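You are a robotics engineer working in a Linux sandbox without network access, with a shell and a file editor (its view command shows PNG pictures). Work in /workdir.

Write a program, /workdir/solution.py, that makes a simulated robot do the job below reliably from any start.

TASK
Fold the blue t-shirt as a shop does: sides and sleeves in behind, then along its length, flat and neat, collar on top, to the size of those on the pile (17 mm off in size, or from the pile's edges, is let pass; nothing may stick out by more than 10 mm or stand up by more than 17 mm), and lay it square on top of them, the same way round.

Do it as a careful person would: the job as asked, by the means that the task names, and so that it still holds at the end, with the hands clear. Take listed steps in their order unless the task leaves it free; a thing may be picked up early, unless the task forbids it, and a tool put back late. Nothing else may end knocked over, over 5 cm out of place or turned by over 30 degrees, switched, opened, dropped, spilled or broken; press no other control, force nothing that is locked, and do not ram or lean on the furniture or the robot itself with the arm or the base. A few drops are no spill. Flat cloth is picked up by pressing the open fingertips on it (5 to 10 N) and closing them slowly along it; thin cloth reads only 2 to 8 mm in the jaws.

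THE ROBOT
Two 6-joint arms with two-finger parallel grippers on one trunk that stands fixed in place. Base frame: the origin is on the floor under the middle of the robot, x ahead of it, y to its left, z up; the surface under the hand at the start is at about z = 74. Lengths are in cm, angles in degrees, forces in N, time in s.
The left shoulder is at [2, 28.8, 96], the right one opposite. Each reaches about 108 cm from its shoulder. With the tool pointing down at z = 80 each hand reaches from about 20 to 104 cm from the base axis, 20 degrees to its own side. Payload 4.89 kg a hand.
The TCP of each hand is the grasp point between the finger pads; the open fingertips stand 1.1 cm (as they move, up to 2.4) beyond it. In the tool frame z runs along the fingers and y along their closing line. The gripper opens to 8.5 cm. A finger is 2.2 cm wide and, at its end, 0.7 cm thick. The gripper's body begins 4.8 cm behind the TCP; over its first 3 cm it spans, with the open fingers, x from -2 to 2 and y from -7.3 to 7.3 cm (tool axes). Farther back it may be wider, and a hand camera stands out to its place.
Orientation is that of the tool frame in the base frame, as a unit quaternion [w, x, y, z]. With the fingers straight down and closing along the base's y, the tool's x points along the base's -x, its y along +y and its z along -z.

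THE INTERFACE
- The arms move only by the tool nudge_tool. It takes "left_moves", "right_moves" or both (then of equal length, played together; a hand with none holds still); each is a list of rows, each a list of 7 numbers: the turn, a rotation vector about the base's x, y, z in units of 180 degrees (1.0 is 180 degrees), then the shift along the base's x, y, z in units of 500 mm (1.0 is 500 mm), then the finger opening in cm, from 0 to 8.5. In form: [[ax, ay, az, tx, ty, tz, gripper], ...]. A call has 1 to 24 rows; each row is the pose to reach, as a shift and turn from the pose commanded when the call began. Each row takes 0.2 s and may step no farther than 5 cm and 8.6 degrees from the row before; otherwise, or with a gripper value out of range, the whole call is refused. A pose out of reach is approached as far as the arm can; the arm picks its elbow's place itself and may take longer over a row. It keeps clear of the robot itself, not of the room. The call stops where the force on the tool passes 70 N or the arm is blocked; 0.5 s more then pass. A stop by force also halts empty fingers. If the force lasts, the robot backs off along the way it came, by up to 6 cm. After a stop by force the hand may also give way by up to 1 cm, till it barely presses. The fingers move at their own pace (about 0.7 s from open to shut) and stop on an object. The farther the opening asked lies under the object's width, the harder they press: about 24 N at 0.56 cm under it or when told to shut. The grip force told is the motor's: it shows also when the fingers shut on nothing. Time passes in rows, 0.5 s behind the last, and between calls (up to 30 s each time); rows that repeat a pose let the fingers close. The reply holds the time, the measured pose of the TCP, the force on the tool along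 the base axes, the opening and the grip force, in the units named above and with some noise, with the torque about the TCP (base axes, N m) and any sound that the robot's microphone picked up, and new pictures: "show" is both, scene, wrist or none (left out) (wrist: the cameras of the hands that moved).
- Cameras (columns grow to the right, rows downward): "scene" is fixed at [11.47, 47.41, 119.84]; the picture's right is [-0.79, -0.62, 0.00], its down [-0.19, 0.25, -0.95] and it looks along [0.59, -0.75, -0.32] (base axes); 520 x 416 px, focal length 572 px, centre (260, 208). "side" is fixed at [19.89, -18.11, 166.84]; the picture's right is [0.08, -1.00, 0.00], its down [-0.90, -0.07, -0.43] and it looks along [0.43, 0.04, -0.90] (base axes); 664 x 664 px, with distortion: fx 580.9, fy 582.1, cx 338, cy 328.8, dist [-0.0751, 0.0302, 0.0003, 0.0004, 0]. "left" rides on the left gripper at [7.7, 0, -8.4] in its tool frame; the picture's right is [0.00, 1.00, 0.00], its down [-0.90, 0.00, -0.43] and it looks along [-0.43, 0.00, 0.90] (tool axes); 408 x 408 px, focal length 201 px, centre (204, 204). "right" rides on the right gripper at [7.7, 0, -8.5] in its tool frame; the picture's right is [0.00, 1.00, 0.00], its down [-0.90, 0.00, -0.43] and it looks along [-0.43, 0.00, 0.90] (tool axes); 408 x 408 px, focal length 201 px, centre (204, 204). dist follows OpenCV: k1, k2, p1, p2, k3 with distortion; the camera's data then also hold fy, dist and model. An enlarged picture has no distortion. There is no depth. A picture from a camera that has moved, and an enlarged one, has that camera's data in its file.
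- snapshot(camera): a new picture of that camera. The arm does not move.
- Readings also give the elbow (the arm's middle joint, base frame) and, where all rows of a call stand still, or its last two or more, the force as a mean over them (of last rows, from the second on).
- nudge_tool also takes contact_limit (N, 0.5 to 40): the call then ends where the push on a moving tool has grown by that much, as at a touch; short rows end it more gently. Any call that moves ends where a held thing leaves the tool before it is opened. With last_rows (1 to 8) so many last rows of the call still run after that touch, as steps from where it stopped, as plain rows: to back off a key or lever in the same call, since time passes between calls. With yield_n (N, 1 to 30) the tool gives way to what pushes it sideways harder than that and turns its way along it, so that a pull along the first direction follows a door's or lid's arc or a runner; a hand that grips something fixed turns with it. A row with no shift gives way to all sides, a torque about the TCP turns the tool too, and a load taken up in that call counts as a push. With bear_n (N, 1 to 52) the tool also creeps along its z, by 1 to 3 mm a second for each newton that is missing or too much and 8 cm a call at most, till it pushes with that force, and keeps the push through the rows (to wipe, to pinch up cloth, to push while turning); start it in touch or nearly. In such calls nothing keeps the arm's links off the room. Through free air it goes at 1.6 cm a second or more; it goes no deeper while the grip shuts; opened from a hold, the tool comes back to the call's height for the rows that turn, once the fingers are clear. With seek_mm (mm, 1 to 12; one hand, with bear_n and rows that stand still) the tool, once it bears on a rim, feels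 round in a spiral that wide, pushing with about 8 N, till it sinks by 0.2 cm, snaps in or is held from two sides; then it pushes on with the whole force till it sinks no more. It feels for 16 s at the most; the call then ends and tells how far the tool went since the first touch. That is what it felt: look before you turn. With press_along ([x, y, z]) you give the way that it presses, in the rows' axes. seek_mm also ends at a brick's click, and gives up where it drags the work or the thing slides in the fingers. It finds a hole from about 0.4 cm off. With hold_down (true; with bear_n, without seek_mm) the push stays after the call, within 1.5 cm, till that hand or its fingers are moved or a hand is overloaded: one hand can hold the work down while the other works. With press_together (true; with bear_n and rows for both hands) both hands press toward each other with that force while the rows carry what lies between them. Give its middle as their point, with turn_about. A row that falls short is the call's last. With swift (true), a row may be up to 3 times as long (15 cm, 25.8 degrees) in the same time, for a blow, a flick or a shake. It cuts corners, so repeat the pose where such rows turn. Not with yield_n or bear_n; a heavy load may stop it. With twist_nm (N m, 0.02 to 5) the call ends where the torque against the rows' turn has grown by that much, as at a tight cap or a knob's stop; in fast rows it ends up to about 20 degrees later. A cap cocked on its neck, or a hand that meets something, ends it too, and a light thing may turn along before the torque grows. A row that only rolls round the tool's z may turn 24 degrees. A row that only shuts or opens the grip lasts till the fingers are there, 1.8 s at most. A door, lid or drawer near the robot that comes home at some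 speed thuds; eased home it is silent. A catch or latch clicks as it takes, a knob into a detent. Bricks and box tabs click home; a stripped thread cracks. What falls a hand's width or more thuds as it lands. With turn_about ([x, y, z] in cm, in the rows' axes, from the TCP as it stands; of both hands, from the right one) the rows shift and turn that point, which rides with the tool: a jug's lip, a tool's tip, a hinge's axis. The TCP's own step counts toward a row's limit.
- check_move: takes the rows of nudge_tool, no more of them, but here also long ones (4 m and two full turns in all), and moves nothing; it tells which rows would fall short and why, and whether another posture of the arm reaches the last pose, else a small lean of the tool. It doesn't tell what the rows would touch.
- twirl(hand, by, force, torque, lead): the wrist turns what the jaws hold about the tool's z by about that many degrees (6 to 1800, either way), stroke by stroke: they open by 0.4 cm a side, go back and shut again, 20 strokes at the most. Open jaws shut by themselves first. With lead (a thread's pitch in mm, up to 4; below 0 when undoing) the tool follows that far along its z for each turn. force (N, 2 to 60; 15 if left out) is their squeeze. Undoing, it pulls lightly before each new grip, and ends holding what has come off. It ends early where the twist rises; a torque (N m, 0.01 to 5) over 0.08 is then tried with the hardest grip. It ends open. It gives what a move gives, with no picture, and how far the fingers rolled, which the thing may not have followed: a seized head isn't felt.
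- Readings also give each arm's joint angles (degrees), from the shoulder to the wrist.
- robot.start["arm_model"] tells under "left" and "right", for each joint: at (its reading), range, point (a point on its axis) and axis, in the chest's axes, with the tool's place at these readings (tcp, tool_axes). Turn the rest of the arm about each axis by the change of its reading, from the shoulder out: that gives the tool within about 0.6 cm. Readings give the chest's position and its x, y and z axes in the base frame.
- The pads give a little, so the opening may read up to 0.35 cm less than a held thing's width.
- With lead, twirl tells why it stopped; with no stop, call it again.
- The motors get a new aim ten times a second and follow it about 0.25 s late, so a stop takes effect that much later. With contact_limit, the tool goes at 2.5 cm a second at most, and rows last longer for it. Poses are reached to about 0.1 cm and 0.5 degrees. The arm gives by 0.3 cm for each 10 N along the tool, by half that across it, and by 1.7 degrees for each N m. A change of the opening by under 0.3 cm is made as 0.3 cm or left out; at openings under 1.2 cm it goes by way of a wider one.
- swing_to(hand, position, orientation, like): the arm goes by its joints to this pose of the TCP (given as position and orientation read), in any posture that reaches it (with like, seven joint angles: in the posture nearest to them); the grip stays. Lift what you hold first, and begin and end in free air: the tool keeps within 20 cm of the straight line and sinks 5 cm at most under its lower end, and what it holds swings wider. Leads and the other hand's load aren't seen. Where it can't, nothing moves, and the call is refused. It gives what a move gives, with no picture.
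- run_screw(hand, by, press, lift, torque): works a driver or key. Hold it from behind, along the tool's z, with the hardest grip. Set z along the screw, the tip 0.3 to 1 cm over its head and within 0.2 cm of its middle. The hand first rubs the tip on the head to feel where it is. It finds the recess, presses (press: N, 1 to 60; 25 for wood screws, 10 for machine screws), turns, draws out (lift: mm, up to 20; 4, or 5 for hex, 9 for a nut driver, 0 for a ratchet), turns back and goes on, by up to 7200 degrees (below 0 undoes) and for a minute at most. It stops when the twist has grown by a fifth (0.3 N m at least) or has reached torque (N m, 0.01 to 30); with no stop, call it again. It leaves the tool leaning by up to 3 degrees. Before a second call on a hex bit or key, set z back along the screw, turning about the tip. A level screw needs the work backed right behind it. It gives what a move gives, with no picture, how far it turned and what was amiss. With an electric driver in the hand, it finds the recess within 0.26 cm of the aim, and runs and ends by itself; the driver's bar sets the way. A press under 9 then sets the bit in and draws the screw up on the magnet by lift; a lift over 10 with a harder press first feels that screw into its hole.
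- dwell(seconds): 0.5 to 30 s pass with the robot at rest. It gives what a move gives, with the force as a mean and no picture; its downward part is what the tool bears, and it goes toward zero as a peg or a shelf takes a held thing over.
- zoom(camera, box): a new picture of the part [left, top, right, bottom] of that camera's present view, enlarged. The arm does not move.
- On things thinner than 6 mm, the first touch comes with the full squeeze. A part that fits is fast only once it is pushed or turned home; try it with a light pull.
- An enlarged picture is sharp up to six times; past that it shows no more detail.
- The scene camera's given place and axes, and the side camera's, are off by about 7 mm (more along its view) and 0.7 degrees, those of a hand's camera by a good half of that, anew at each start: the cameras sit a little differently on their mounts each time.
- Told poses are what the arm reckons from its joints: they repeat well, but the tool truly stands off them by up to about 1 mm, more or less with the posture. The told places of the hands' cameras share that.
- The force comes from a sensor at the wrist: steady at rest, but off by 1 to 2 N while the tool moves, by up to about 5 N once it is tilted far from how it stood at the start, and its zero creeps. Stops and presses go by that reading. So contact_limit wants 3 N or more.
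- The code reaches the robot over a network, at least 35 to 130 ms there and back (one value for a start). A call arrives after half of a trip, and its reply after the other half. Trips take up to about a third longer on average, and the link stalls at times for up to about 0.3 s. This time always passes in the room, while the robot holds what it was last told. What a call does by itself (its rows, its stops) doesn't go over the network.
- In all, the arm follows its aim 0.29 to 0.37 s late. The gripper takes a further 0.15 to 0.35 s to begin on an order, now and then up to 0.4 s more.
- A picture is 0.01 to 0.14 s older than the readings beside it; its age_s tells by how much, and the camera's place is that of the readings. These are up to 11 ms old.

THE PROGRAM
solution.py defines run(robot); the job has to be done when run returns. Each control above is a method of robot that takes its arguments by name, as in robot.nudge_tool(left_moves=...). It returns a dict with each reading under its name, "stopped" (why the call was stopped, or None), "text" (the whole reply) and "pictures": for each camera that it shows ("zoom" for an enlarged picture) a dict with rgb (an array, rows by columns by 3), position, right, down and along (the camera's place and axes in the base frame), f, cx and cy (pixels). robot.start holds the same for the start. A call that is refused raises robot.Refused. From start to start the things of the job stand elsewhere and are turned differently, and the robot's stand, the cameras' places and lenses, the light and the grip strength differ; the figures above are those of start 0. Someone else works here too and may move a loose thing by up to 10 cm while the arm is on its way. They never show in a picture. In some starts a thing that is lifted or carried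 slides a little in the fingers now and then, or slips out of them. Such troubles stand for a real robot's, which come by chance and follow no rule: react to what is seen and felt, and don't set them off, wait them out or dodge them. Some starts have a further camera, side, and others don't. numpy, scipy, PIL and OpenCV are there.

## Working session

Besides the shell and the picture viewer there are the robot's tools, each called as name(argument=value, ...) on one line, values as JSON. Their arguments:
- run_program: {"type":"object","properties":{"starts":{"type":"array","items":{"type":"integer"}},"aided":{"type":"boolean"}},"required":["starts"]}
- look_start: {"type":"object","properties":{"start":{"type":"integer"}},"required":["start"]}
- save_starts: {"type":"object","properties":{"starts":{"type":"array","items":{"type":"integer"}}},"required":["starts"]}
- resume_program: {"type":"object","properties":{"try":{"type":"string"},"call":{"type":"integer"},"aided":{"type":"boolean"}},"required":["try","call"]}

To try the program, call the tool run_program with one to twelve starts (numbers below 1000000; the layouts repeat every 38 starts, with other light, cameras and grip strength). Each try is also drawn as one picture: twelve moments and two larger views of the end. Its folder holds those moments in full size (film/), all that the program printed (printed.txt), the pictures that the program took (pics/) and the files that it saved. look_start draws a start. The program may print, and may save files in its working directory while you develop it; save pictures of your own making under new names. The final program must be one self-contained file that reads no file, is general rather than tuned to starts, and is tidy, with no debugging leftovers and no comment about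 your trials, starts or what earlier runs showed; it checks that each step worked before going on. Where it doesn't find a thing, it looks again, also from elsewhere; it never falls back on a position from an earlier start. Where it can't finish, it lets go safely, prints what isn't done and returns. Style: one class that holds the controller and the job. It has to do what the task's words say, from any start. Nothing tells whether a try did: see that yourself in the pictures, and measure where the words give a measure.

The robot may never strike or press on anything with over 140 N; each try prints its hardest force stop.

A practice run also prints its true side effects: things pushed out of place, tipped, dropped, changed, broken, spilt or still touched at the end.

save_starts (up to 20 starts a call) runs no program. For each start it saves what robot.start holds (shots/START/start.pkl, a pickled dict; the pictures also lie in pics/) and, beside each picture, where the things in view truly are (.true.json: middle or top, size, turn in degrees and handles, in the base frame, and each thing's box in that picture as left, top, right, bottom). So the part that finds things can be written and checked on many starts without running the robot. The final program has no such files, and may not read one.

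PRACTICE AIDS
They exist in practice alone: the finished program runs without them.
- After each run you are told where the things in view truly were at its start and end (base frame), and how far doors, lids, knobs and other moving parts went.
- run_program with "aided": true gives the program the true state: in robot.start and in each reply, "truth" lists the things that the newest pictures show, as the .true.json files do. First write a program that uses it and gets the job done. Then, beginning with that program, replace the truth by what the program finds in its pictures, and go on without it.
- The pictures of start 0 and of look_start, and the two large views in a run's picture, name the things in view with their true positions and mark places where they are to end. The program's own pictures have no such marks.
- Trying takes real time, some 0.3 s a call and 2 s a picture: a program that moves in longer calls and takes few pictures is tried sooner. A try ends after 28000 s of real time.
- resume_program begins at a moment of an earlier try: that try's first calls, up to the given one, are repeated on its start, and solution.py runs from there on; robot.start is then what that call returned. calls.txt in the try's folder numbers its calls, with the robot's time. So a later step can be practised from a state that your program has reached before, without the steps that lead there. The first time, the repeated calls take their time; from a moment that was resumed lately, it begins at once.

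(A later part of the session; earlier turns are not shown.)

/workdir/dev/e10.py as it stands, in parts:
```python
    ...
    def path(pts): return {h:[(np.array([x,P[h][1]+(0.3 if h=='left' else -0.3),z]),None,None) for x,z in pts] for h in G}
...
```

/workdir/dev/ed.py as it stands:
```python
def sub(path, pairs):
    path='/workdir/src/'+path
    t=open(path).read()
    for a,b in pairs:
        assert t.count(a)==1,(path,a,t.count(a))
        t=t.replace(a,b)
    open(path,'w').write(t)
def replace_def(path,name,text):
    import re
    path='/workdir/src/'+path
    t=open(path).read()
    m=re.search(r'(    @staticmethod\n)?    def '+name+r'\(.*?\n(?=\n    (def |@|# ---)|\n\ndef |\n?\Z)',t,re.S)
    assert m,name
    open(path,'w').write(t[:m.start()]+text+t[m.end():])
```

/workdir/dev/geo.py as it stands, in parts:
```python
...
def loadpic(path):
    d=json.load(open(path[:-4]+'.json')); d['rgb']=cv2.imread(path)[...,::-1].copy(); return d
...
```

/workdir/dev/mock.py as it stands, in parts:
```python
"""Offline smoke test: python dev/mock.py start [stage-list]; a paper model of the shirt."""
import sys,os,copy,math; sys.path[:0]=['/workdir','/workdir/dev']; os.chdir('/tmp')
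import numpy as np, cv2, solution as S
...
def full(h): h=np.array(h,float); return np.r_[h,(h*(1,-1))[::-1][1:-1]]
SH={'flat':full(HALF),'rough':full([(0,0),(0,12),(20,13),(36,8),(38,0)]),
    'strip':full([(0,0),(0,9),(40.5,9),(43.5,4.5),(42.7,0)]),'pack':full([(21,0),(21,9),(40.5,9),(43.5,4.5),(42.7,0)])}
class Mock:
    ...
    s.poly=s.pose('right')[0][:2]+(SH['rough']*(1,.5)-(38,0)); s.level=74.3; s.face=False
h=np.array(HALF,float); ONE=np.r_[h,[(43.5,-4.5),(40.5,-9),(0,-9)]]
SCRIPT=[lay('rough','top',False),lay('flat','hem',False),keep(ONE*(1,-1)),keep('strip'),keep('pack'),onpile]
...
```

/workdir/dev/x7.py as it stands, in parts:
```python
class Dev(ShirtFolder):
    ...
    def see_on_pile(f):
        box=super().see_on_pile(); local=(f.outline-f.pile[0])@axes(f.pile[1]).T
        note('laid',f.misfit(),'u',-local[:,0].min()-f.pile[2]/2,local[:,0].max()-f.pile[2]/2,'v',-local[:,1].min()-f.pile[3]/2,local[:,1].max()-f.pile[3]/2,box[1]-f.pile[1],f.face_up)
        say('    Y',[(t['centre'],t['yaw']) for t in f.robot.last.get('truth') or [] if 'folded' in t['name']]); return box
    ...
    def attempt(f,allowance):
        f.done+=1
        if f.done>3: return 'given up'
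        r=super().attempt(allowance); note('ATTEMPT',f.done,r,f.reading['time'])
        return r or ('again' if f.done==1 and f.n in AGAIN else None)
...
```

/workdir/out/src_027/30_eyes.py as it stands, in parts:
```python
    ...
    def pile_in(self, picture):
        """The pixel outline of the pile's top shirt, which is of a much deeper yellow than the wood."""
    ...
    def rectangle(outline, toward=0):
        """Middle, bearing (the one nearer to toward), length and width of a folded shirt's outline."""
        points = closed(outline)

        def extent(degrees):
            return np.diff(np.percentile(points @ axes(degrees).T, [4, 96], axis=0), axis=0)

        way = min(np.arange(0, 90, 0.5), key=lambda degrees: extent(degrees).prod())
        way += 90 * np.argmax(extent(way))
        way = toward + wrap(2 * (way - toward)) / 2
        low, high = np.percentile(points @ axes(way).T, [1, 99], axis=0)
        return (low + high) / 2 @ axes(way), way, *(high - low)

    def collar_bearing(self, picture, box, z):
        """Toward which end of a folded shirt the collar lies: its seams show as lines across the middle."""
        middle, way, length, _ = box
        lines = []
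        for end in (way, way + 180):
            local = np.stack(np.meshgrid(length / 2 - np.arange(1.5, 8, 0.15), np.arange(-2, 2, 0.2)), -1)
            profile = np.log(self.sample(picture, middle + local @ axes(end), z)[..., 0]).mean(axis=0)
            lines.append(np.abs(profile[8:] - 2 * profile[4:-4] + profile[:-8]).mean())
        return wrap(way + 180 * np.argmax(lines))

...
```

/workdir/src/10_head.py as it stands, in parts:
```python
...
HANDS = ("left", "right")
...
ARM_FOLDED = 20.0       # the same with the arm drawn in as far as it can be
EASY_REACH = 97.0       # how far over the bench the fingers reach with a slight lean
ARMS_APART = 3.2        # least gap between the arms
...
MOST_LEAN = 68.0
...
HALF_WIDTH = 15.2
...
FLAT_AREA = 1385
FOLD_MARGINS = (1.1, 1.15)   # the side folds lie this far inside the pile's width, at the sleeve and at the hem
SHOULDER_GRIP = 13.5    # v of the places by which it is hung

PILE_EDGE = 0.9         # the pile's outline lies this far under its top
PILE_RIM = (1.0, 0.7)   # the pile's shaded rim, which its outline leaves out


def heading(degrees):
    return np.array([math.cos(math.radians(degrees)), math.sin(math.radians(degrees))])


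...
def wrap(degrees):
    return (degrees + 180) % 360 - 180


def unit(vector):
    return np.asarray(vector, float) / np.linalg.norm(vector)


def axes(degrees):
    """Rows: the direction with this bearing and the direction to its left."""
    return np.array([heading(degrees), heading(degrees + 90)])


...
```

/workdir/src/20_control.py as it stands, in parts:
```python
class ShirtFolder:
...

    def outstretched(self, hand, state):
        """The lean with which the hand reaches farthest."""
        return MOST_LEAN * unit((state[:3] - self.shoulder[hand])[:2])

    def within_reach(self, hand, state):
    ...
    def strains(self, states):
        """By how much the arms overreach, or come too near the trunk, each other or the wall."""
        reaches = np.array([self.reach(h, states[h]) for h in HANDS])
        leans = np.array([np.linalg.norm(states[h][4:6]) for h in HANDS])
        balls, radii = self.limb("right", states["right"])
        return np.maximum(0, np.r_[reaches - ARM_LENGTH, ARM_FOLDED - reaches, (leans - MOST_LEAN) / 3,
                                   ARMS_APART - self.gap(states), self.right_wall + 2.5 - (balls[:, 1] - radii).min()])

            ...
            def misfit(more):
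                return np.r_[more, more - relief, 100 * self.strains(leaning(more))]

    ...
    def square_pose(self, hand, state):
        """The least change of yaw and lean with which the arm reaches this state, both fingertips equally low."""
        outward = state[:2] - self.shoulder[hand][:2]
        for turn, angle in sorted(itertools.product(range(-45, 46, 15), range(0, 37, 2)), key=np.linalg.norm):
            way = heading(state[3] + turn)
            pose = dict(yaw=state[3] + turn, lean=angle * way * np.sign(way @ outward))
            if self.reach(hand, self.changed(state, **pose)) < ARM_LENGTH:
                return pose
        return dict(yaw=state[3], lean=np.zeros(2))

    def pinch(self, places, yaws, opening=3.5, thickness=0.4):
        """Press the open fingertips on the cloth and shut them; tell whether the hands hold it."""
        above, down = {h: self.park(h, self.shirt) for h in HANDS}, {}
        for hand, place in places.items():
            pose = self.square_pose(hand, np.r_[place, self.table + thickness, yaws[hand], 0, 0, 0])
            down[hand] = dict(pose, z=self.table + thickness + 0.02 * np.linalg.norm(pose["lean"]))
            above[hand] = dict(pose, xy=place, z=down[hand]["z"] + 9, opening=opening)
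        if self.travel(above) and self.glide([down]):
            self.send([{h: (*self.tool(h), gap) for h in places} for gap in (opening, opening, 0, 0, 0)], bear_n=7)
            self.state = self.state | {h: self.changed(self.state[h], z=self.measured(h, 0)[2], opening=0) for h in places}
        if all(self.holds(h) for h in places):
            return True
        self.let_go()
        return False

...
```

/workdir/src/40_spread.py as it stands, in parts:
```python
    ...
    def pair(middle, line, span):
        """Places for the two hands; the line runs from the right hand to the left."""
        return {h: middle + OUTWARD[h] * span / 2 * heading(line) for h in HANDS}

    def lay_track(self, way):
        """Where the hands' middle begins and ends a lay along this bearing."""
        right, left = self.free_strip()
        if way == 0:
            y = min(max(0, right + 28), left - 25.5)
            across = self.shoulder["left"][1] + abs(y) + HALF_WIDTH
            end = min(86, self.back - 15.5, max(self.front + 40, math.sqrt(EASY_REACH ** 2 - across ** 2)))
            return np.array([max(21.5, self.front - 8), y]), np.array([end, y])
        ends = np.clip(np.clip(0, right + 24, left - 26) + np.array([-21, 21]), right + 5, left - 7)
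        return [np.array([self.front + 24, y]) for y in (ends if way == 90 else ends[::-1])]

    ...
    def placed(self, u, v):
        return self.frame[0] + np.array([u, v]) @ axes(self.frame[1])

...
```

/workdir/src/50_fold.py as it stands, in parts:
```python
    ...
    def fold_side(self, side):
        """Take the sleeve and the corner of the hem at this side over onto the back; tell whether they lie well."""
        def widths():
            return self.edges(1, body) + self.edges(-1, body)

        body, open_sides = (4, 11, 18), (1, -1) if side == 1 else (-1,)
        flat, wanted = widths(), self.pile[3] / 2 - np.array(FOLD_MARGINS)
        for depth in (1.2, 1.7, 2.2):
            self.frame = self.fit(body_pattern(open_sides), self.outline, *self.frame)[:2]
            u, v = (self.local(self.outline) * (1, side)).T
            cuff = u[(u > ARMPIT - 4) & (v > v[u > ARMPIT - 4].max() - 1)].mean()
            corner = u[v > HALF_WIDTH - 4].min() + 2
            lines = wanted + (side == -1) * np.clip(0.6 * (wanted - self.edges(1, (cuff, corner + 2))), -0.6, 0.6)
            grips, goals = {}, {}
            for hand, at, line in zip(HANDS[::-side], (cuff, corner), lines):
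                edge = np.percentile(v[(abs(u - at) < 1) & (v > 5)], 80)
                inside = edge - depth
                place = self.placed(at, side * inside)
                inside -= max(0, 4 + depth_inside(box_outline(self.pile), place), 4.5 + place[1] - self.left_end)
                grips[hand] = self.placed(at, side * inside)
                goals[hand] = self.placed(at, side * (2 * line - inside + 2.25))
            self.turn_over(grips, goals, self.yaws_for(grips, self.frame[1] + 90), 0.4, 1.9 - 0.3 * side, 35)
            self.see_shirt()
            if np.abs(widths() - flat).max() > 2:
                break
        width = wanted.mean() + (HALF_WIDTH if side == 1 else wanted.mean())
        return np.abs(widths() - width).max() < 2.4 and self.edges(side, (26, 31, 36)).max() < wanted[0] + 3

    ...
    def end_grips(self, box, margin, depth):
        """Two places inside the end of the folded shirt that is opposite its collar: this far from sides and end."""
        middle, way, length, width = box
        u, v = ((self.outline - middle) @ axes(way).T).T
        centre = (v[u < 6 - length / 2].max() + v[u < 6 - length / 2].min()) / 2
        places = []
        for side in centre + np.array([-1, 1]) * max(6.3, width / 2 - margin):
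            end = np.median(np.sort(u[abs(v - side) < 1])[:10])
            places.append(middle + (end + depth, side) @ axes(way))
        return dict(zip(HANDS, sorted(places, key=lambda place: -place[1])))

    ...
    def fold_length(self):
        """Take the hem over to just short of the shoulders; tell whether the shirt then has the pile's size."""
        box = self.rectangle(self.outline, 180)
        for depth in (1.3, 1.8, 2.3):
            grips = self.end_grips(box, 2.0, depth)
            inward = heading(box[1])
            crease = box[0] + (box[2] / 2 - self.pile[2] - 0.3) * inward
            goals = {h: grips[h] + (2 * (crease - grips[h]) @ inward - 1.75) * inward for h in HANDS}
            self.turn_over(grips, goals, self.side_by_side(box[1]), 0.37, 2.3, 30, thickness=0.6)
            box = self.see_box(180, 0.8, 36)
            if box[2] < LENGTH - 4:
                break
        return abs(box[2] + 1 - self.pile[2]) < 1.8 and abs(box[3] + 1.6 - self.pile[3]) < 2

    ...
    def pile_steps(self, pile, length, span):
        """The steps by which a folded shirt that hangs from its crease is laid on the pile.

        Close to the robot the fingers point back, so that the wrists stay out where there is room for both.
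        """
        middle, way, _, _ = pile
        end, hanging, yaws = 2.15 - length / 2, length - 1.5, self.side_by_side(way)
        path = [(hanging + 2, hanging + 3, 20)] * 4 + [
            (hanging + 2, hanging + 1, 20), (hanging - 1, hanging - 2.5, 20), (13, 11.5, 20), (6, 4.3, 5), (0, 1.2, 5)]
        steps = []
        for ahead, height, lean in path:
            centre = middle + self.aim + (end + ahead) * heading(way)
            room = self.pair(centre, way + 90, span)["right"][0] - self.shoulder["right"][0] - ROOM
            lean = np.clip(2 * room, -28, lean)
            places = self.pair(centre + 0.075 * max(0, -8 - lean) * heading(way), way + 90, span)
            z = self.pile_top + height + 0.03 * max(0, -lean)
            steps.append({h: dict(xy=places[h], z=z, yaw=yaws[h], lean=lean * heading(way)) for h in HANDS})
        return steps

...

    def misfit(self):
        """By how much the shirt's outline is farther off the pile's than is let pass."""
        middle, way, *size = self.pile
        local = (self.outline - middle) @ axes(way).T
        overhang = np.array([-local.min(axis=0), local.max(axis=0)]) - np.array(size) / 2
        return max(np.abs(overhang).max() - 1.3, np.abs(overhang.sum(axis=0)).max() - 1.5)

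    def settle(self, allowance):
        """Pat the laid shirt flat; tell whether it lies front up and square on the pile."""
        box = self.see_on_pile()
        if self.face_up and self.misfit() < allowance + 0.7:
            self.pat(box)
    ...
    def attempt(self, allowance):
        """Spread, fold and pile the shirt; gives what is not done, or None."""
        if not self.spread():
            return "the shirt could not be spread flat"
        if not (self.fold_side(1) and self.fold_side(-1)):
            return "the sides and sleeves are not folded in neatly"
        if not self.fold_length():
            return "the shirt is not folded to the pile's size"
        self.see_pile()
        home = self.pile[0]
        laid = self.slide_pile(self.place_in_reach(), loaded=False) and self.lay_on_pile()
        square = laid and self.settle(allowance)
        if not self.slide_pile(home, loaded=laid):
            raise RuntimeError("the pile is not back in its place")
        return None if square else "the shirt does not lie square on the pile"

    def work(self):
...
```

```bash
cd /workdir && python - <<'E'
import sys; sys.path.insert(0,'/workdir/dev')
from ed import *
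sub('10_head.py',[('EASY_REACH = 97.0       # how far over the bench the fingers reach with a slight lean','EASY_REACH = 98.0       # how far over the bench the fingers reach with a slight lean'),
('''FOLD_MARGINS = (1.1, 1.15)   # the side folds lie this far inside the pile's width, at the sleeve and at the hem
SHOULDER_GRIP = 13.5    # v of the places by which it is hung
''','''SHOULDER_GRIP = 13.5    # v of the places by which it is hung

# The side folds lie this far inside the pile's edges: at the sleeve, and at the hem, which spreads when it is hung.
FOLD_MARGINS = (0.65, 1.8)
''')])
sub('20_control.py',[('''    def outstretched(self, hand, state):
        """The lean with which the hand reaches farthest."""
        return MOST_LEAN * unit((state[:3] - self.shoulder[hand])[:2])
''','''    def most_lean(self, state):
        """How far the hand may lean at this height, so that the wrist stays clear of the bench."""
        return min(MOST_LEAN, 42 + 5 * (state[2] - self.table))

    def outstretched(self, hand, state):
        """The lean with which the hand reaches farthest."""
        return self.most_lean(state) * unit((state[:3] - self.shoulder[hand])[:2])
'''),
('''        leans = np.array([np.linalg.norm(states[h][4:6]) for h in HANDS])
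''','''        leans = np.array([np.linalg.norm(states[h][4:6]) - self.most_lean(states[h]) for h in HANDS])
'''),
('(leans - MOST_LEAN) / 3,','leans / 3,'),
('''"""By how much the arms overreach, or come too near the trunk, each other or the wall."""''','''"""By how much the arms overreach, or come too near the trunk, the bench, each other or the wall."""'''),
('''        """The least change of yaw and lean with which the arm reaches this state, both fingertips equally low."""''','''        """The nearest yaw and lean with which the arm reaches this state, both fingertips equally low, or None."""'''),
('''        return dict(yaw=state[3], lean=np.zeros(2))
''','''        return None
'''),
('''yaws[hand], 0, 0, 0])
''','''yaws[hand], 0, 0, 0])
            if pose is None:
                return False
''')])
sub('30_eyes.py',[('''        way = toward + wrap(2 * (way - toward)) / 2
''','''        u, v = (points @ axes(way).T).T
        levels = np.linspace(u.min() + 3.5, u.max() - 3.5, 12)
        centres = [np.percentile(v[abs(u - level) < 0.6], [0, 100]).mean() for level in levels]
        way = toward + wrap(2 * (way + math.degrees(np.polyfit(levels, centres, 1)[0]) - toward)) / 2
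''')])
sub('40_spread.py',[('''            across = self.shoulder["left"][1] + abs(y) + HALF_WIDTH
            end = min(86, self.back - 15.5, max(self.front + 40, math.sqrt(EASY_REACH ** 2 - across ** 2)))
''','''            across = min(self.shoulder["left"][1] + abs(y) + HALF_WIDTH, EASY_REACH)
            reached = self.shoulder["left"][0] + math.sqrt(EASY_REACH ** 2 - across ** 2)
            end = min(86, self.back - 15.5, max(self.front + 40, reached))
''')])
sub('50_fold.py',[('''            grips, goals = {}, {}
            for hand, at, line in zip(HANDS[::-side], (cuff, corner), lines):
''','''            grips, goals, hands = {}, {}, HANDS[::-side]
            if math.dist(self.placed(corner, side * HALF_WIDTH), self.shoulder[hands[1]][:2]) > EASY_REACH + 8:
                hands = hands[::-1]
            for hand, at, line in zip(hands, (cuff, corner), lines):
'''),
('''        width = wanted.mean() + (HALF_WIDTH if side == 1 else wanted.mean())
''','''        line = np.interp(body, (corner, cuff), wanted[::-1])
        width = line + (HALF_WIDTH if side == 1 else line)
'''),
('''        middle, way, length, width = box
        u, v = ((self.outline - middle) @ axes(way).T).T
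        centre = (v[u < 6 - length / 2].max() + v[u < 6 - length / 2].min()) / 2
        places = []
        for side in centre + np.array([-1, 1]) * max(6.3, width / 2 - margin):
''','''        middle, way, length, _ = box
        u, v = ((self.outline - middle) @ axes(way).T).T
        sides = np.percentile(v[u < 6 - length / 2], [0, 100])
        places = []
        for side in sides.mean() + np.array([-1, 1]) * max(6.2, np.ptp(sides) / 2 - margin):
'''),
('abs(box[3] + 1.6 - self.pile[3]) < 2','abs(box[3] + 0.8 - self.pile[3]) < 2'),
('''            places = self.pair(centre + 0.075 * max(0, -8 - lean) * heading(way), way + 90, span)
''','''            places = self.pair(centre + 0.025 * max(0, -lean) * heading(way), way + 90, span)
''')])
replace_def('50_fold.py','misfit','''    def misfit(self):
        """By how much the shirt is farther off the pile's edges or size than is let pass.

        Both its farthest points and the main run of its edges are judged.
        """
        middle, way, *size = self.pile
        local = (self.outline - middle) @ axes(way).T
        farthest, main = (np.percentile([-local, local], share, axis=1) - np.array(size) / 2 for share in (100, 88))
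        return max(farthest.max() - 1.3, farthest.sum(axis=0).max() - 1.5,
                   -main.min() - 1.7, -main.sum(axis=0).min() - 1.7)
''')
sub('../dev/x7.py',[("box[1]-f.pile[1],f.face_up)","box[1]-f.pile[1],f.face_up,(np.percentile([-local,local],88,axis=1)-np.array(f.pile[2:])/2).T.ravel())")])
E
./mk.sh x7 && python dev/mock.py 21 23 2 2>&1 | tail -20; grep -e ">" -e "pinch" /tmp/log.txt | awk '/layout 21/{p=1} /layout 23/{p=0} p' | cut -c1-150; python - <<'E'
import sys,re,glob,os; sys.path[:0]=['/workdir','/workdir/dev']; os.chdir('/tmp')
import numpy as np
from geo import *
def load(d):
    S={}; exec(''.join(open(f).read() for f in sorted(glob.glob(d+'/*.py'))),S); return S
A,B=load('/workdir/src'),load('/workdir/out/src_027'); exec(open('/workdir/dev/layouts.py').read(),A)
f=A['ShirtFolder'].__new__(A['ShirtFolder']); f.table=74.; R=[]
for d in sorted(glob.glob('/workdir/runs/02[78]_*')):
    s=int(d.split('start')[1]); L=A['LAY'][s%38]; k=-1
    pics=[p for p in sorted(glob.glob(d+'/pics/*right.png')) if not os.path.basename(p).startswith('000')]
    for l in open(d+'/log.txt'):
        if '] snap' in l: k+=1
        if '> pile' in l:
            P=loadpic(pics[k]); o=A['to_plane'](P,f.pile_in(P),77.3); w=L['yaw']+90
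            R.append([S['ShirtFolder'].rectangle(o,w)[1]-w for S in (A,B)]); break
print(np.mean(R,0),np.std(R,0))
E
```

```text
Not done: given up.
21 time 489 left 0
Not done: given up.
23 time 539 left 0
Not done: given up.
2 time 506 left 0
  > layout 21.0
  > pile [-0.48, -0.06] 0.06 23.23 18.92 78.65 [0.4, 0.35, 0.8] 0.57
[24] nudg pinch<relay t=34 |l [58.5, -26.7, 76.9] F0 w0.3 g0 |r [70.5, -44.3, 76.9] F0 w0.3 g0
  > relay 38.0 180.0 21.28 -90.0
[35] nudg pinch<relay t=57 |l [50.2, -8.5, 76.8] F0 w0.3 g0 |r [71.3, -8.5, 76.8] F0 w0.3 g0
  > relay 42.0 -88.78 21.05 0.0
  > open 0.15 [77.49, -26.28] 179.92 1378.68
[46] nudg pinch<turn_over t=81 |l [47.4, -46.3, 77.1] F0 w0.3 g0 |r [76.0, -40.4, 76.9] F0 w0.3 g0
  > side True [9.14, 9.16, 9.11, 9.22, 9.23] [24.57, 24.65, 24.59, 30.43, 25.59]
[54] nudg pinch<turn_over t=94 |l [48.5, -5.9, 76.9] F0 w0.3 g0 |r [75.9, -12.0, 76.9] F0 w0.3 g0
  > side False [8.99, 8.82, 8.91, 8.96, 8.98] [18.42, 18.25, 18.25, 18.31, 18.33]
  > ATTEMPT 1.0 the sides and sleeves are not folded in neatly 102.8
[64] nudg pinch<relay t=109 |l [38.2, -33.2, 76.9] F0 w0.3 g0 |r [69.8, -33.3, 76.9] F0 w0.3 g0
  > relay 38.0 180.0 31.58 -90.0
[77] nudg pinch<relay t=131 |l [37.9, -19.6, 76.9] F0 w0.3 g0 |r [55.1, -33.7, 76.9] F0 w0.3 g0
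  > relay 38.0 180.0 22.24 -90.0
[90] nudg pinch<take_off_pile t=155 |r [62.5, -80.5, 80.5] F6 w0.3 g0
[101] nudg pinch<relay t=181 |l [74.0, -31.6, 77.1] F0 w0.3 g0 |r [43.3, -33.8, 76.9] F0 w0.3 g0
  > relay 38.0 180.0 31.99 -90.0
[113] nudg pinch<relay t=206 |l [50.2, -8.5, 76.8] F0 w0.3 g0 |r [71.0, -8.5, 76.8] F0 w0.3 g0
  > relay 42.0 -89.38 20.75 0.0
  > open 0.15 [77.49, -26.28] 179.92 1378.68
[124] nudg pinch<turn_over t=229 |l [47.4, -46.3, 77.1] F0 w0.3 g0 |r [76.0, -40.4, 76.9] F0 w0.3 g0
  > side True [9.14, 9.16, 9.11, 9.22, 9.23] [24.57, 24.65, 24.59, 30.43, 25.59]
[132] nudg pinch<turn_over t=243 |l [48.5, -5.9, 76.9] F0 w0.3 g0 |r [75.9, -12.0, 76.9] F0 w0.3 g0
  > side False [8.99, 8.82, 8.91, 8.96, 8.98] [18.42, 18.25, 18.25, 18.31, 18.33]
  > ATTEMPT 2.0 the sides and sleeves are not folded in neatly 251.6
[142] nudg pinch<relay t=258 |l [38.2, -33.2, 76.9] F0 w0.3 g0 |r [69.8, -33.3, 76.9] F0 w0.3 g0
  > relay 38.0 180.0 31.58 -90.0
[155] nudg pinch<relay t=280 |l [37.9, -19.6, 76.9] F0 w0.3 g0 |r [55.1, -33.7, 76.9] F0 w0.3 g0
  > relay 38.0 180.0 22.24 -90.0
[168] nudg pinch<take_off_pile t=304 |r [62.5, -80.5, 80.5] F6 w0.3 g0
[179] nudg pinch<take_off_pile t=323 |r [63.7, -67.9, 80.5] F6 w0.3 g0
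[190] nudg pinch<take_off_pile t=343 |r [61.3, -73.4, 80.5] F6 w0.3 g0
[201] nudg pinch<take_off_pile t=362 |r [58.8, -78.9, 80.5] F6 w0.3 g0
[212] nudg pinch<take_off_pile t=382 |r [60.1, -66.3, 80.5] F6 w0.3 g0
[223] nudg pinch<take_off_pile t=401 |r [57.6, -71.8, 80.5] F6 w0.3 g0
[234] nudg pinch<take_off_pile t=421 |r [55.2, -77.2, 80.5] F6 w0.3 g0
[245] nudg pinch<take_off_pile t=440 |r [56.4, -64.7, 80.5] F6 w0.3 g0
[256] nudg pinch<take_off_pile t=460 |r [54.0, -70.1, 80.5] F6 w0.3 g0
[267] nudg pinch<take_off_pile t=479 |r [51.5, -75.6, 80.5] F6 w0.3 g0
  > ATTEMPT 3.0 the shirt could not be spread flat 489.5
[1.43153094 1.0625    ] [0.75177348 0.9822646 ]
```

```bash
cd /workdir && for s in 239 235 244 243; do grep -h -e "> pile" -e "> side" -e "> open" -e "pinch<turn" runs/028_start$s/log.txt | sed 's/nudg pinch<turn_over//; s/ g[0-9]*//g' | tail -n 30 | awk '/open/{o=$0;next} /pile/{print;next} {if(o)print o; o=""; print}' | head -6 | cut -c1-140; echo; done; H=27 C=6 python dev/seq2.py 028 260 239:75:125
```

```text
  > pile [-0.2, -0.23] -0.5 22.52 18.62 78.25 [-0.21, -0.06, 0.29] 0.81
  > open 0.38 [72.73, 0.31] -178.54 1358.59
[69]  t=170 |l [69.9, -13.3, 76.6] F8 w0.43 |r [38.9, -21.6, 76.6] F6 w0.51
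  > side True [8.62, 8.73, 8.66, 8.31, 8.09] [22.67, 22.94, 23.22, 29.23, 26.11]
[77]  t=189 |l [40.8, 20.8, 76.6] F5 w0.32 |r [70.5, 13.1, 76.6] F7 w0.32
  > side True [8.78, 8.49, 8.48, 8.0, 7.81] [14.89, 15.11, 15.24, 14.79, 14.48]

  > pile [-0.2, -0.07] 0.0 22.96 18.96 78.14 [-0.41, -0.1, 0.19] 0.58
  > open 0.55 [71.62, 10.89] 179.91 1346.17
[47]  t=104 |l [68.1, -3.5, 76.6] F7 w0.32 |r [37.0, -8.8, 76.7] F6 w0.39
  > side True [8.64, 8.9, 8.8, 8.77, 8.76] [22.52, 23.3, 23.79, 29.95, 27.56]
[55]  t=125 |l [39.1, 32.5, 76.7] F3 w0.32 |r [69.4, 23.4, 76.5] F9 w0.37
  > side True [9.19, 9.08, 8.94, 8.36, 8.27] [15.69, 16.07, 16.28, 15.97, 16.13]

  > pile [0.01, -0.04] 1.0 23.04 19.57 78.61 [0.12, 0.77, -0.14] 0.82
  > open -0.31 [68.94, 0.32] 179.72 1424.67
[68]  t=157 |l [66.6, -14.1, 76.6] F7 w0.25 |r [35.6, -21.2, 76.7] F8 w0.29
  > side True [9.67, 9.63, 9.26, 9.05, 9.09] [24.3, 24.68, 24.69, 31.39, 28.34]
[76]  t=175 |l [37.5, 23.2, 76.6] F8 w0.29 |r [68.2, 13.5, 76.8] F6 w0.25
  > side True [8.44, 8.89, 9.02, 8.89, 8.97] [16.49, 17.09, 17.04, 16.74, 16.76]

  > pile [-0.16, -0.21] 1.5 22.68 18.7 78.25 [-0.02, 0.15, 0.0] 0.67
  > open 0.65 [68.84, 7.03] -178.77 1346.75
[69]  t=149 |l [66.9, -6.9, 76.7] F8 w0.32 |r [34.5, -13.6, 76.8] F8 w0.35
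  > side True [8.75, 8.91, 9.19, 9.19, 9.25] [23.41, 23.8, 24.27, 26.42, 28.15]
[77]  t=169 |l [34.6, 24.7, 76.8] F8 w0.35 |r [67.0, 21.0, 76.6] F7 w0.29
  > side True [8.81, 8.94, 8.79, 9.08, 8.91] [15.98, 16.56, 16.6, 17.12, 17.06]
```

View /workdir/out/a.png

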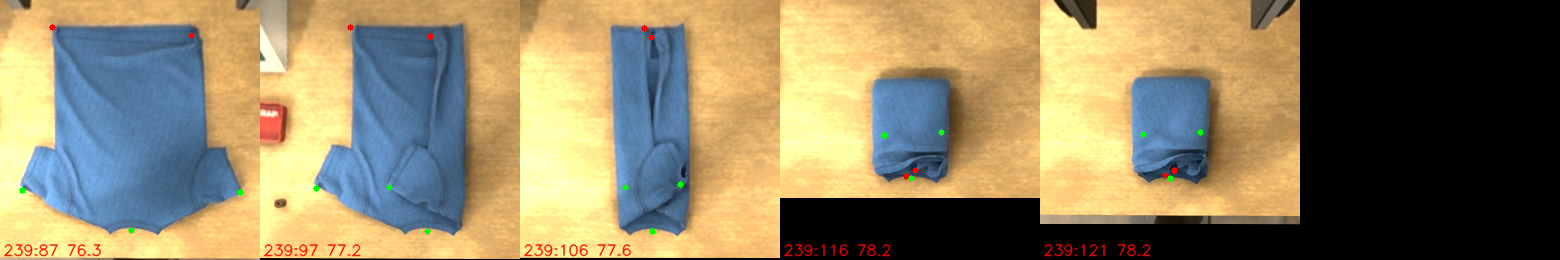

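```bash
cd /workdir && python - <<'E'
import sys; sys.path.insert(0,'/workdir/dev')
from ed import *
sub('../dev/mock.py',[("'strip':full([(0,0),(0,9),(40.5,9)","'strip':full([(0,0),(0,7.5),(40.5,9)"),("(40.5,-9),(0,-9)]]","(40.5,-9),(0,-7.5)]]")])
sub('50_fold.py',[('> EASY_REACH + 8:','> EASY_REACH + 7:')])
E
sed -i 's/if f.done>3/if f.done>2/' dev/x7.py; ./mk.sh x7 && python dev/mock.py 21 23 2 2>&1 | tail -20
```

```text
The shirt lies folded on the pile.
21 time 214 left 7
The shirt lies folded on the pile.
23 time 216 left 7
The shirt lies folded on the pile.
2 time 175 left 7
```

run_program(starts=[287,281,288,290,291,292,295,297,299,300,301,302], aided=true)

```text
start 287: the program ran to its end; ended at 330 s after 129 calls; force stops 0; side effects: none; picture: runs/029_start287/film.png
truly, at the start (base frame, cm): blue t-shirt middle [65.0, -35.5, 76.6], its own corners (two of the hem, then the upper outer ends) [[66.9, -35.5, 74.1], [61.6, -31.4, 74.1], [58.2, -28.8, 74.5], [73.8, -39.9, 74.1]], the middle of its top edge [60.7, -24.8, 74.1], 24% lying open; folded yellow t-shirt middle [58.1, -71.7, 77.1], turned -114.0 degrees; worn drive wheel middle [50.5, 0.0, 74.8], turned -90.0 degrees; folded grey t-shirt middle [59.0, -71.3, 75.0], turned -117.0 degrees; new drive wheel middle [54.5, 7.0, 74.8], turned -90.0 degrees; scrap tray middle [67.5, 4.0, 75.1], turned -94.0 degrees
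truly, at the end (base frame, cm): blue t-shirt middle [58.1, -70.4, 79.5], its own corners (two of the hem, then the upper outer ends) [[65.7, -70.0, 78.3], [64.6, -74.8, 78.4], [62.9, -72.7, 80.1], [64.2, -72.2, 79.8]], the middle of its top edge [69.7, -74.7, 78.3], 28% lying open; folded yellow t-shirt middle [59.1, -70.7, 77.1], turned -108.0 degrees; new drive wheel middle [54.5, 7.0, 74.8], turned -90.0 degrees; worn drive wheel middle [50.5, 0.0, 74.8], turned -90.0 degrees; folded grey t-shirt middle [57.3, -68.5, 75.0], turned -112.0 degrees; scrap tray middle [67.5, 4.0, 75.1], turned -94.0 degrees
The shirt lies folded on the pile.

start 281: the program ran to its end; ended at 273 s after 111 calls; force stops 0; side effects: none; picture: runs/029_start281/film.png
truly, at the start (base frame, cm): blue t-shirt middle [46.3, -2.2, 76.6], its own corners (two of the hem, then the upper outer ends) [[47.7, -3.5, 74.1], [46.8, 3.2, 74.1], [46.2, 7.3, 74.5], [49.5, -11.5, 74.1]], the middle of its top edge [50.8, 8.4, 74.1], 24% lying open; scrap tray middle [47.5, 44.0, 75.1], turned -94.0 degrees; folded yellow t-shirt middle [37.2, -33.1, 77.1], turned -69.0 degrees; folded grey t-shirt middle [38.0, -32.2, 75.0], turned -72.0 degrees; worn drive wheel middle [30.5, 40.0, 74.8], turned -90.0 degrees; extruder leaflet middle [67.9, 60.0, 87.3], turned -90.0 degrees; new drive wheel middle [34.5, 47.0, 74.8], turned -90.0 degrees
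truly, at the end (base frame, cm): blue t-shirt middle [36.2, -33.7, 79.3], its own corners (two of the hem, then the upper outer ends) [[42.2, -24.8, 78.6], [43.1, -33.4, 78.9], [38.9, -27.5, 79.9], [41.5, -36.8, 79.2]], the middle of its top edge [48.1, -29.6, 78.3], 29% lying open; folded yellow t-shirt middle [37.2, -33.1, 77.1], turned -69.0 degrees; folded grey t-shirt middle [38.0, -32.2, 75.0], turned -72.0 degrees
The shirt lies folded on the pile.

start 288: the program ran to its end; ended at 272 s after 110 calls; force stops 0; side effects: none; picture: runs/029_start288/film.png
truly, at the start (base frame, cm): blue t-shirt middle [59.1, 0.0, 76.6], its own corners (two of the hem, then the upper outer ends) [[60.9, -0.5, 74.1], [56.9, 4.9, 74.1], [54.4, 8.2, 74.5], [66.4, -6.6, 74.1]], the middle of its top edge [57.8, 11.4, 74.1], 24% lying open; folded yellow t-shirt middle [50.8, -35.8, 77.1], turned -115.0 degrees; folded grey t-shirt middle [51.7, -35.4, 75.0], turned -118.0 degrees; scrap tray middle [57.5, 44.0, 75.1], turned -94.0 degrees; worn drive wheel middle [40.5, 40.0, 74.8], turned -90.0 degrees; new drive wheel middle [44.5, 47.0, 74.8], turned -90.0 degrees; extruder leaflet middle [77.9, 60.0, 87.3], turned -90.0 degrees
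truly, at the end (base frame, cm): blue t-shirt middle [49.8, -35.9, 79.4], its own corners (two of the hem, then the upper outer ends) [[60.3, -34.0, 78.5], [54.5, -41.6, 78.4], [56.0, -39.3, 80.0], [50.9, -42.4, 80.0]], the middle of its top edge [60.6, -41.5, 78.3], 29% lying open; folded yellow t-shirt middle [50.8, -35.8, 77.1], turned -115.0 degrees; folded grey t-shirt middle [51.7, -35.4, 75.0], turned -118.0 degrees
The shirt lies folded on the pile.

start 290: the program ran to its end; ended at 729 s after 280 calls; force stops 0; side effects: none; picture: runs/029_start290/film.png
truly, at the start (base frame, cm): blue t-shirt middle [67.9, 7.1, 76.6], its own corners (two of the hem, then the upper outer ends) [[69.8, 6.7, 74.1], [65.6, 11.9, 74.1], [63.0, 15.2, 74.5], [75.5, 0.7, 74.1]], the middle of its top edge [66.3, 18.5, 74.1], 24% lying open; folded yellow t-shirt middle [61.6, -30.9, 77.1], turned -119.0 degrees; folded grey t-shirt middle [62.4, -30.6, 75.0], turned -122.0 degrees; worn drive wheel middle [45.5, 40.0, 74.8], turned -90.0 degrees; scrap tray middle [62.5, 44.0, 75.1], turned -94.0 degrees; new drive wheel middle [49.5, 47.0, 74.8], turned -90.0 degrees; extruder leaflet middle [82.9, 60.0, 87.3], turned -90.0 degrees
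truly, at the end (base frame, cm): blue t-shirt middle [59.0, 13.3, 74.8], its own corners (two of the hem, then the upper outer ends) [[43.1, -3.6, 74.5], [66.7, -4.8, 74.2], [74.9, 10.9, 76.2], [45.2, 31.0, 75.5]], the middle of its top edge [65.1, 27.7, 74.8], 73% lying open; worn drive wheel middle [45.5, 40.0, 74.8], turned -90.0 degrees; scrap tray middle [62.5, 44.0, 75.1], turned -94.0 degrees; new drive wheel middle [49.5, 47.0, 74.8], turned -90.0 degrees; extruder leaflet middle [82.9, 60.0, 87.3], turned -90.0 degrees
Not done: given up.

start 291: the program ran to its end; ended at 583 s after 231 calls; force stops 0; side effects: none; picture: runs/029_start291/film.png
truly, at the start (base frame, cm): blue t-shirt middle [48.2, 2.5, 76.6], its own corners (two of the hem, then the upper outer ends) [[49.7, 1.3, 74.1], [48.0, 7.8, 74.1], [46.8, 11.9, 74.5], [52.6, -6.4, 74.1]], the middle of its top edge [51.2, 13.5, 74.1], 24% lying open; scrap tray middle [52.5, 44.0, 75.1], turned -94.0 degrees; worn drive wheel middle [35.5, 40.0, 74.8], turned -90.0 degrees; folded yellow t-shirt middle [47.2, -33.3, 77.1], turned -69.0 degrees; new drive wheel middle [39.5, 47.0, 74.8], turned -90.0 degrees; folded grey t-shirt middle [48.0, -32.4, 75.0], turned -71.0 degrees; extruder leaflet middle [72.9, 60.0, 87.3], turned -90.0 degrees
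truly, at the end (base frame, cm): blue t-shirt middle [46.2, -33.9, 79.4], its own corners (two of the hem, then the upper outer ends) [[50.7, -26.2, 78.4], [52.0, -33.4, 79.3], [51.2, -29.0, 79.5], [51.4, -36.0, 79.7]], the middle of its top edge [57.9, -29.1, 78.3], 29% lying open; folded yellow t-shirt middle [47.2, -33.3, 77.1], turned -69.0 degrees; folded grey t-shirt middle [48.0, -32.4, 75.0], turned -71.0 degrees
The shirt lies folded on the pile.

start 292: the program ran to its end; ended at 276 s after 110 calls; force stops 0; side effects: none; picture: runs/029_start292/film.png
truly, at the start (base frame, cm): blue t-shirt middle [71.4, -4.6, 76.6], its own corners (two of the hem, then the upper outer ends) [[73.3, -4.5, 74.1], [67.9, -0.6, 74.1], [64.4, 1.8, 74.5], [80.4, -8.6, 74.1]], the middle of its top edge [66.7, 5.9, 74.1], 24% lying open; folded yellow t-shirt middle [68.4, -38.9, 77.1], turned -91.0 degrees; folded grey t-shirt middle [69.4, -38.8, 75.0], turned -94.0 degrees; worn drive wheel middle [50.5, 30.0, 74.8], turned -90.0 degrees; new drive wheel middle [54.5, 37.0, 74.8], turned -90.0 degrees; scrap tray middle [67.5, 34.0, 75.1], turned -94.0 degrees
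truly, at the end (base frame, cm): blue t-shirt middle [67.0, -38.8, 79.4], its own corners (two of the hem, then the upper outer ends) [[73.0, -35.8, 78.5], [72.4, -41.9, 78.3], [73.8, -39.8, 78.3], [70.1, -38.0, 79.1]], the middle of its top edge [79.2, -37.8, 78.3], 29% lying open; folded yellow t-shirt middle [68.3, -38.9, 77.1], turned -91.0 degrees; folded grey t-shirt middle [69.4, -38.8, 75.0], turned -94.0 degrees; worn drive wheel middle [50.5, 30.0, 74.8], turned -90.0 degrees
The shirt lies folded on the pile.

start 295: the program ran to its end; ended at 288 s after 111 calls; force stops 0; side effects: none; picture: runs/029_start295/film.png
truly, at the start (base frame, cm): blue t-shirt middle [57.2, -6.5, 76.6], its own corners (two of the hem, then the upper outer ends) [[58.7, -7.7, 74.1], [57.4, -1.1, 74.1], [56.6, 3.0, 74.5], [61.0, -15.6, 74.1]], the middle of its top edge [61.1, 4.4, 74.1], 24% lying open; folded yellow t-shirt middle [45.6, -44.4, 77.1], turned -75.0 degrees; folded grey t-shirt middle [46.5, -43.2, 75.0], turned -78.0 degrees; scrap tray middle [57.5, 34.0, 75.1], turned -94.0 degrees; worn drive wheel middle [40.5, 30.0, 74.8], turned -90.0 degrees; new drive wheel middle [44.5, 37.0, 74.8], turned -90.0 degrees
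truly, at the end (base frame, cm): blue t-shirt middle [44.5, -45.1, 79.4], its own corners (two of the hem, then the upper outer ends) [[52.2, -39.7, 78.6], [51.5, -46.8, 78.3], [47.4, -37.9, 80.1], [48.9, -48.6, 79.9]], the middle of its top edge [56.2, -42.2, 78.3], 28% lying open; folded yellow t-shirt middle [45.6, -44.5, 77.1], turned -75.0 degrees; folded grey t-shirt middle [46.5, -43.2, 75.0], turned -78.0 degrees; worn drive wheel middle [40.5, 30.0, 74.8], turned -90.0 degrees
The shirt lies folded on the pile.

start 297: the program ran to its end; ended at 549 s after 209 calls; force stops 0; side effects: none; picture: runs/029_start297/film.png
truly, at the start (base frame, cm): blue t-shirt middle [64.8, -7.1, 76.6], its own corners (two of the hem, then the upper outer ends) [[66.5, -7.7, 74.1], [63.0, -2.0, 74.1], [60.8, 1.6, 74.5], [71.5, -14.3, 74.1]], the middle of its top edge [64.5, 4.4, 74.1], 24% lying open; folded yellow t-shirt middle [64.8, -38.3, 77.1], turned -83.0 degrees; folded grey t-shirt middle [66.0, -37.4, 75.0], turned -86.0 degrees; worn drive wheel middle [45.5, 35.0, 74.8], turned -90.0 degrees; scrap tray middle [62.5, 39.0, 75.1], turned -94.0 degrees; new drive wheel middle [49.5, 42.0, 74.8], turned -90.0 degrees
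truly, at the end (base frame, cm): blue t-shirt middle [63.9, -38.9, 79.7], its own corners (two of the hem, then the upper outer ends) [[69.5, -34.8, 78.5], [70.7, -43.1, 79.2], [70.7, -37.1, 79.8], [69.7, -37.8, 79.2]], the middle of its top edge [76.3, -38.6, 78.2], 29% lying open; folded yellow t-shirt middle [64.8, -38.3, 77.1], turned -83.0 degrees; folded grey t-shirt middle [66.0, -37.4, 75.0], turned -86.0 degrees
Not done: given up.

start 299: the program ran to its end; ended at 261 s after 109 calls; force stops 0; side effects: none; picture: runs/029_start299/film.png
truly, at the start (base frame, cm): blue t-shirt middle [55.3, 1.3, 76.6], its own corners (two of the hem, then the upper outer ends) [[57.2, 1.0, 74.1], [52.7, 5.9, 74.1], [49.8, 9.0, 74.5], [63.3, -4.5, 74.1]], the middle of its top edge [52.9, 12.5, 74.1], 24% lying open; folded yellow t-shirt middle [52.5, -30.6, 77.1], turned -72.0 degrees; folded grey t-shirt middle [53.4, -29.6, 75.0], turned -74.0 degrees; scrap tray middle [52.5, 39.0, 75.1], turned -94.0 degrees; worn drive wheel middle [35.5, 35.0, 74.8], turned -90.0 degrees; new drive wheel middle [39.5, 42.0, 74.8], turned -90.0 degrees
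truly, at the end (base frame, cm): blue t-shirt middle [51.5, -31.4, 79.4], its own corners (two of the hem, then the upper outer ends) [[58.0, -23.6, 78.7], [60.2, -32.9, 78.9], [55.4, -28.9, 80.2], [56.3, -36.0, 79.3]], the middle of its top edge [62.5, -27.5, 78.3], 28% lying open; folded yellow t-shirt middle [52.5, -30.7, 77.1], turned -72.0 degrees; folded grey t-shirt middle [53.4, -29.6, 75.0], turned -74.0 degrees
The shirt lies folded on the pile.

start 300: the program ran to its end; ended at 261 s after 111 calls; force stops 0; side effects: none; picture: runs/029_start300/film.png
truly, at the start (base frame, cm): blue t-shirt middle [64.2, -0.4, 76.6], its own corners (two of the hem, then the upper outer ends) [[65.9, -1.4, 74.1], [63.5, 4.9, 74.1], [62.0, 8.8, 74.5], [69.5, -8.8, 74.1]], the middle of its top edge [66.1, 10.9, 74.1], 24% lying open; folded yellow t-shirt middle [62.0, -27.6, 77.1], turned -75.0 degrees; folded grey t-shirt middle [63.0, -26.3, 75.0], turned -78.0 degrees; worn drive wheel middle [45.5, 40.0, 74.8], turned -90.0 degrees; scrap tray middle [62.5, 44.0, 75.1], turned -94.0 degrees; new drive wheel middle [49.5, 47.0, 74.8], turned -90.0 degrees
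truly, at the end (base frame, cm): blue t-shirt middle [60.6, -28.0, 79.4], its own corners (two of the hem, then the upper outer ends) [[67.7, -18.7, 78.4], [68.5, -29.1, 78.7], [64.4, -21.0, 79.7], [65.3, -33.5, 79.6]], the middle of its top edge [72.4, -24.8, 78.3], 28% lying open; folded yellow t-shirt middle [62.0, -27.6, 77.1], turned -75.0 degrees; folded grey t-shirt middle [63.0, -26.3, 75.0], turned -78.0 degrees
The shirt lies folded on the pile.

start 301: the program ran to its end; ended at 391 s after 155 calls; force stops 0; side effects: none; picture: runs/029_start301/film.png
truly, at the start (base frame, cm): blue t-shirt middle [65.0, -8.0, 76.6], its own corners (two of the hem, then the upper outer ends) [[66.7, -8.8, 74.1], [63.5, -2.9, 74.1], [61.5, 0.8, 74.5], [71.3, -15.6, 74.1]], the middle of its top edge [65.4, 3.5, 74.1], 24% lying open; folded yellow t-shirt middle [56.3, -36.0, 77.1], turned -74.0 degrees; folded grey t-shirt middle [57.2, -34.8, 75.0], turned -76.0 degrees; scrap tray middle [62.5, 39.0, 75.1], turned -94.0 degrees; worn drive wheel middle [45.5, 35.0, 74.8], turned -90.0 degrees; new drive wheel middle [49.5, 42.0, 74.8], turned -90.0 degrees; extruder leaflet middle [82.9, 55.0, 87.3], turned -90.0 degrees
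truly, at the end (base frame, cm): blue t-shirt middle [55.6, -36.1, 79.5], its own corners (two of the hem, then the upper outer ends) [[61.2, -27.9, 78.4], [63.0, -38.1, 78.4], [62.4, -35.6, 80.5], [60.6, -38.9, 79.3]], the middle of its top edge [67.2, -33.1, 78.3], 28% lying open; folded yellow t-shirt middle [56.2, -36.0, 77.1], turned -74.0 degrees; folded grey t-shirt middle [57.2, -34.8, 75.0], turned -76.0 degrees
The shirt lies folded on the pile.

start 302: the program ran to its end; ended at 600 s after 235 calls; force stops 0; side effects: none; picture: runs/029_start302/film.png
truly, at the start (base frame, cm): blue t-shirt middle [61.4, -6.9, 76.6], its own corners (two of the hem, then the upper outer ends) [[63.0, -7.9, 74.1], [60.9, -1.6, 74.1], [59.5, 2.4, 74.5], [66.3, -15.5, 74.1]], the middle of its top edge [63.7, 4.4, 74.1], 24% lying open; folded yellow t-shirt middle [52.8, -42.7, 77.1], turned -68.0 degrees; folded grey t-shirt middle [53.6, -41.9, 75.0], turned -71.0 degrees; worn drive wheel middle [45.5, 35.0, 74.8], turned -90.0 degrees; scrap tray middle [62.5, 39.0, 75.1], turned -94.0 degrees; new drive wheel middle [49.5, 42.0, 74.8], turned -90.0 degrees
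truly, at the end (base frame, cm): blue t-shirt middle [51.9, -43.4, 79.5], its own corners (two of the hem, then the upper outer ends) [[55.6, -36.8, 79.0], [60.5, -45.1, 78.3], [56.2, -38.0, 79.6], [56.9, -42.6, 79.0]], the middle of its top edge [63.3, -38.8, 78.3], 30% lying open; folded yellow t-shirt middle [52.8, -42.7, 77.1], turned -68.0 degrees; folded grey t-shirt middle [53.6, -41.9, 75.0], turned -71.0 degrees
The shirt lies folded on the pile.
```

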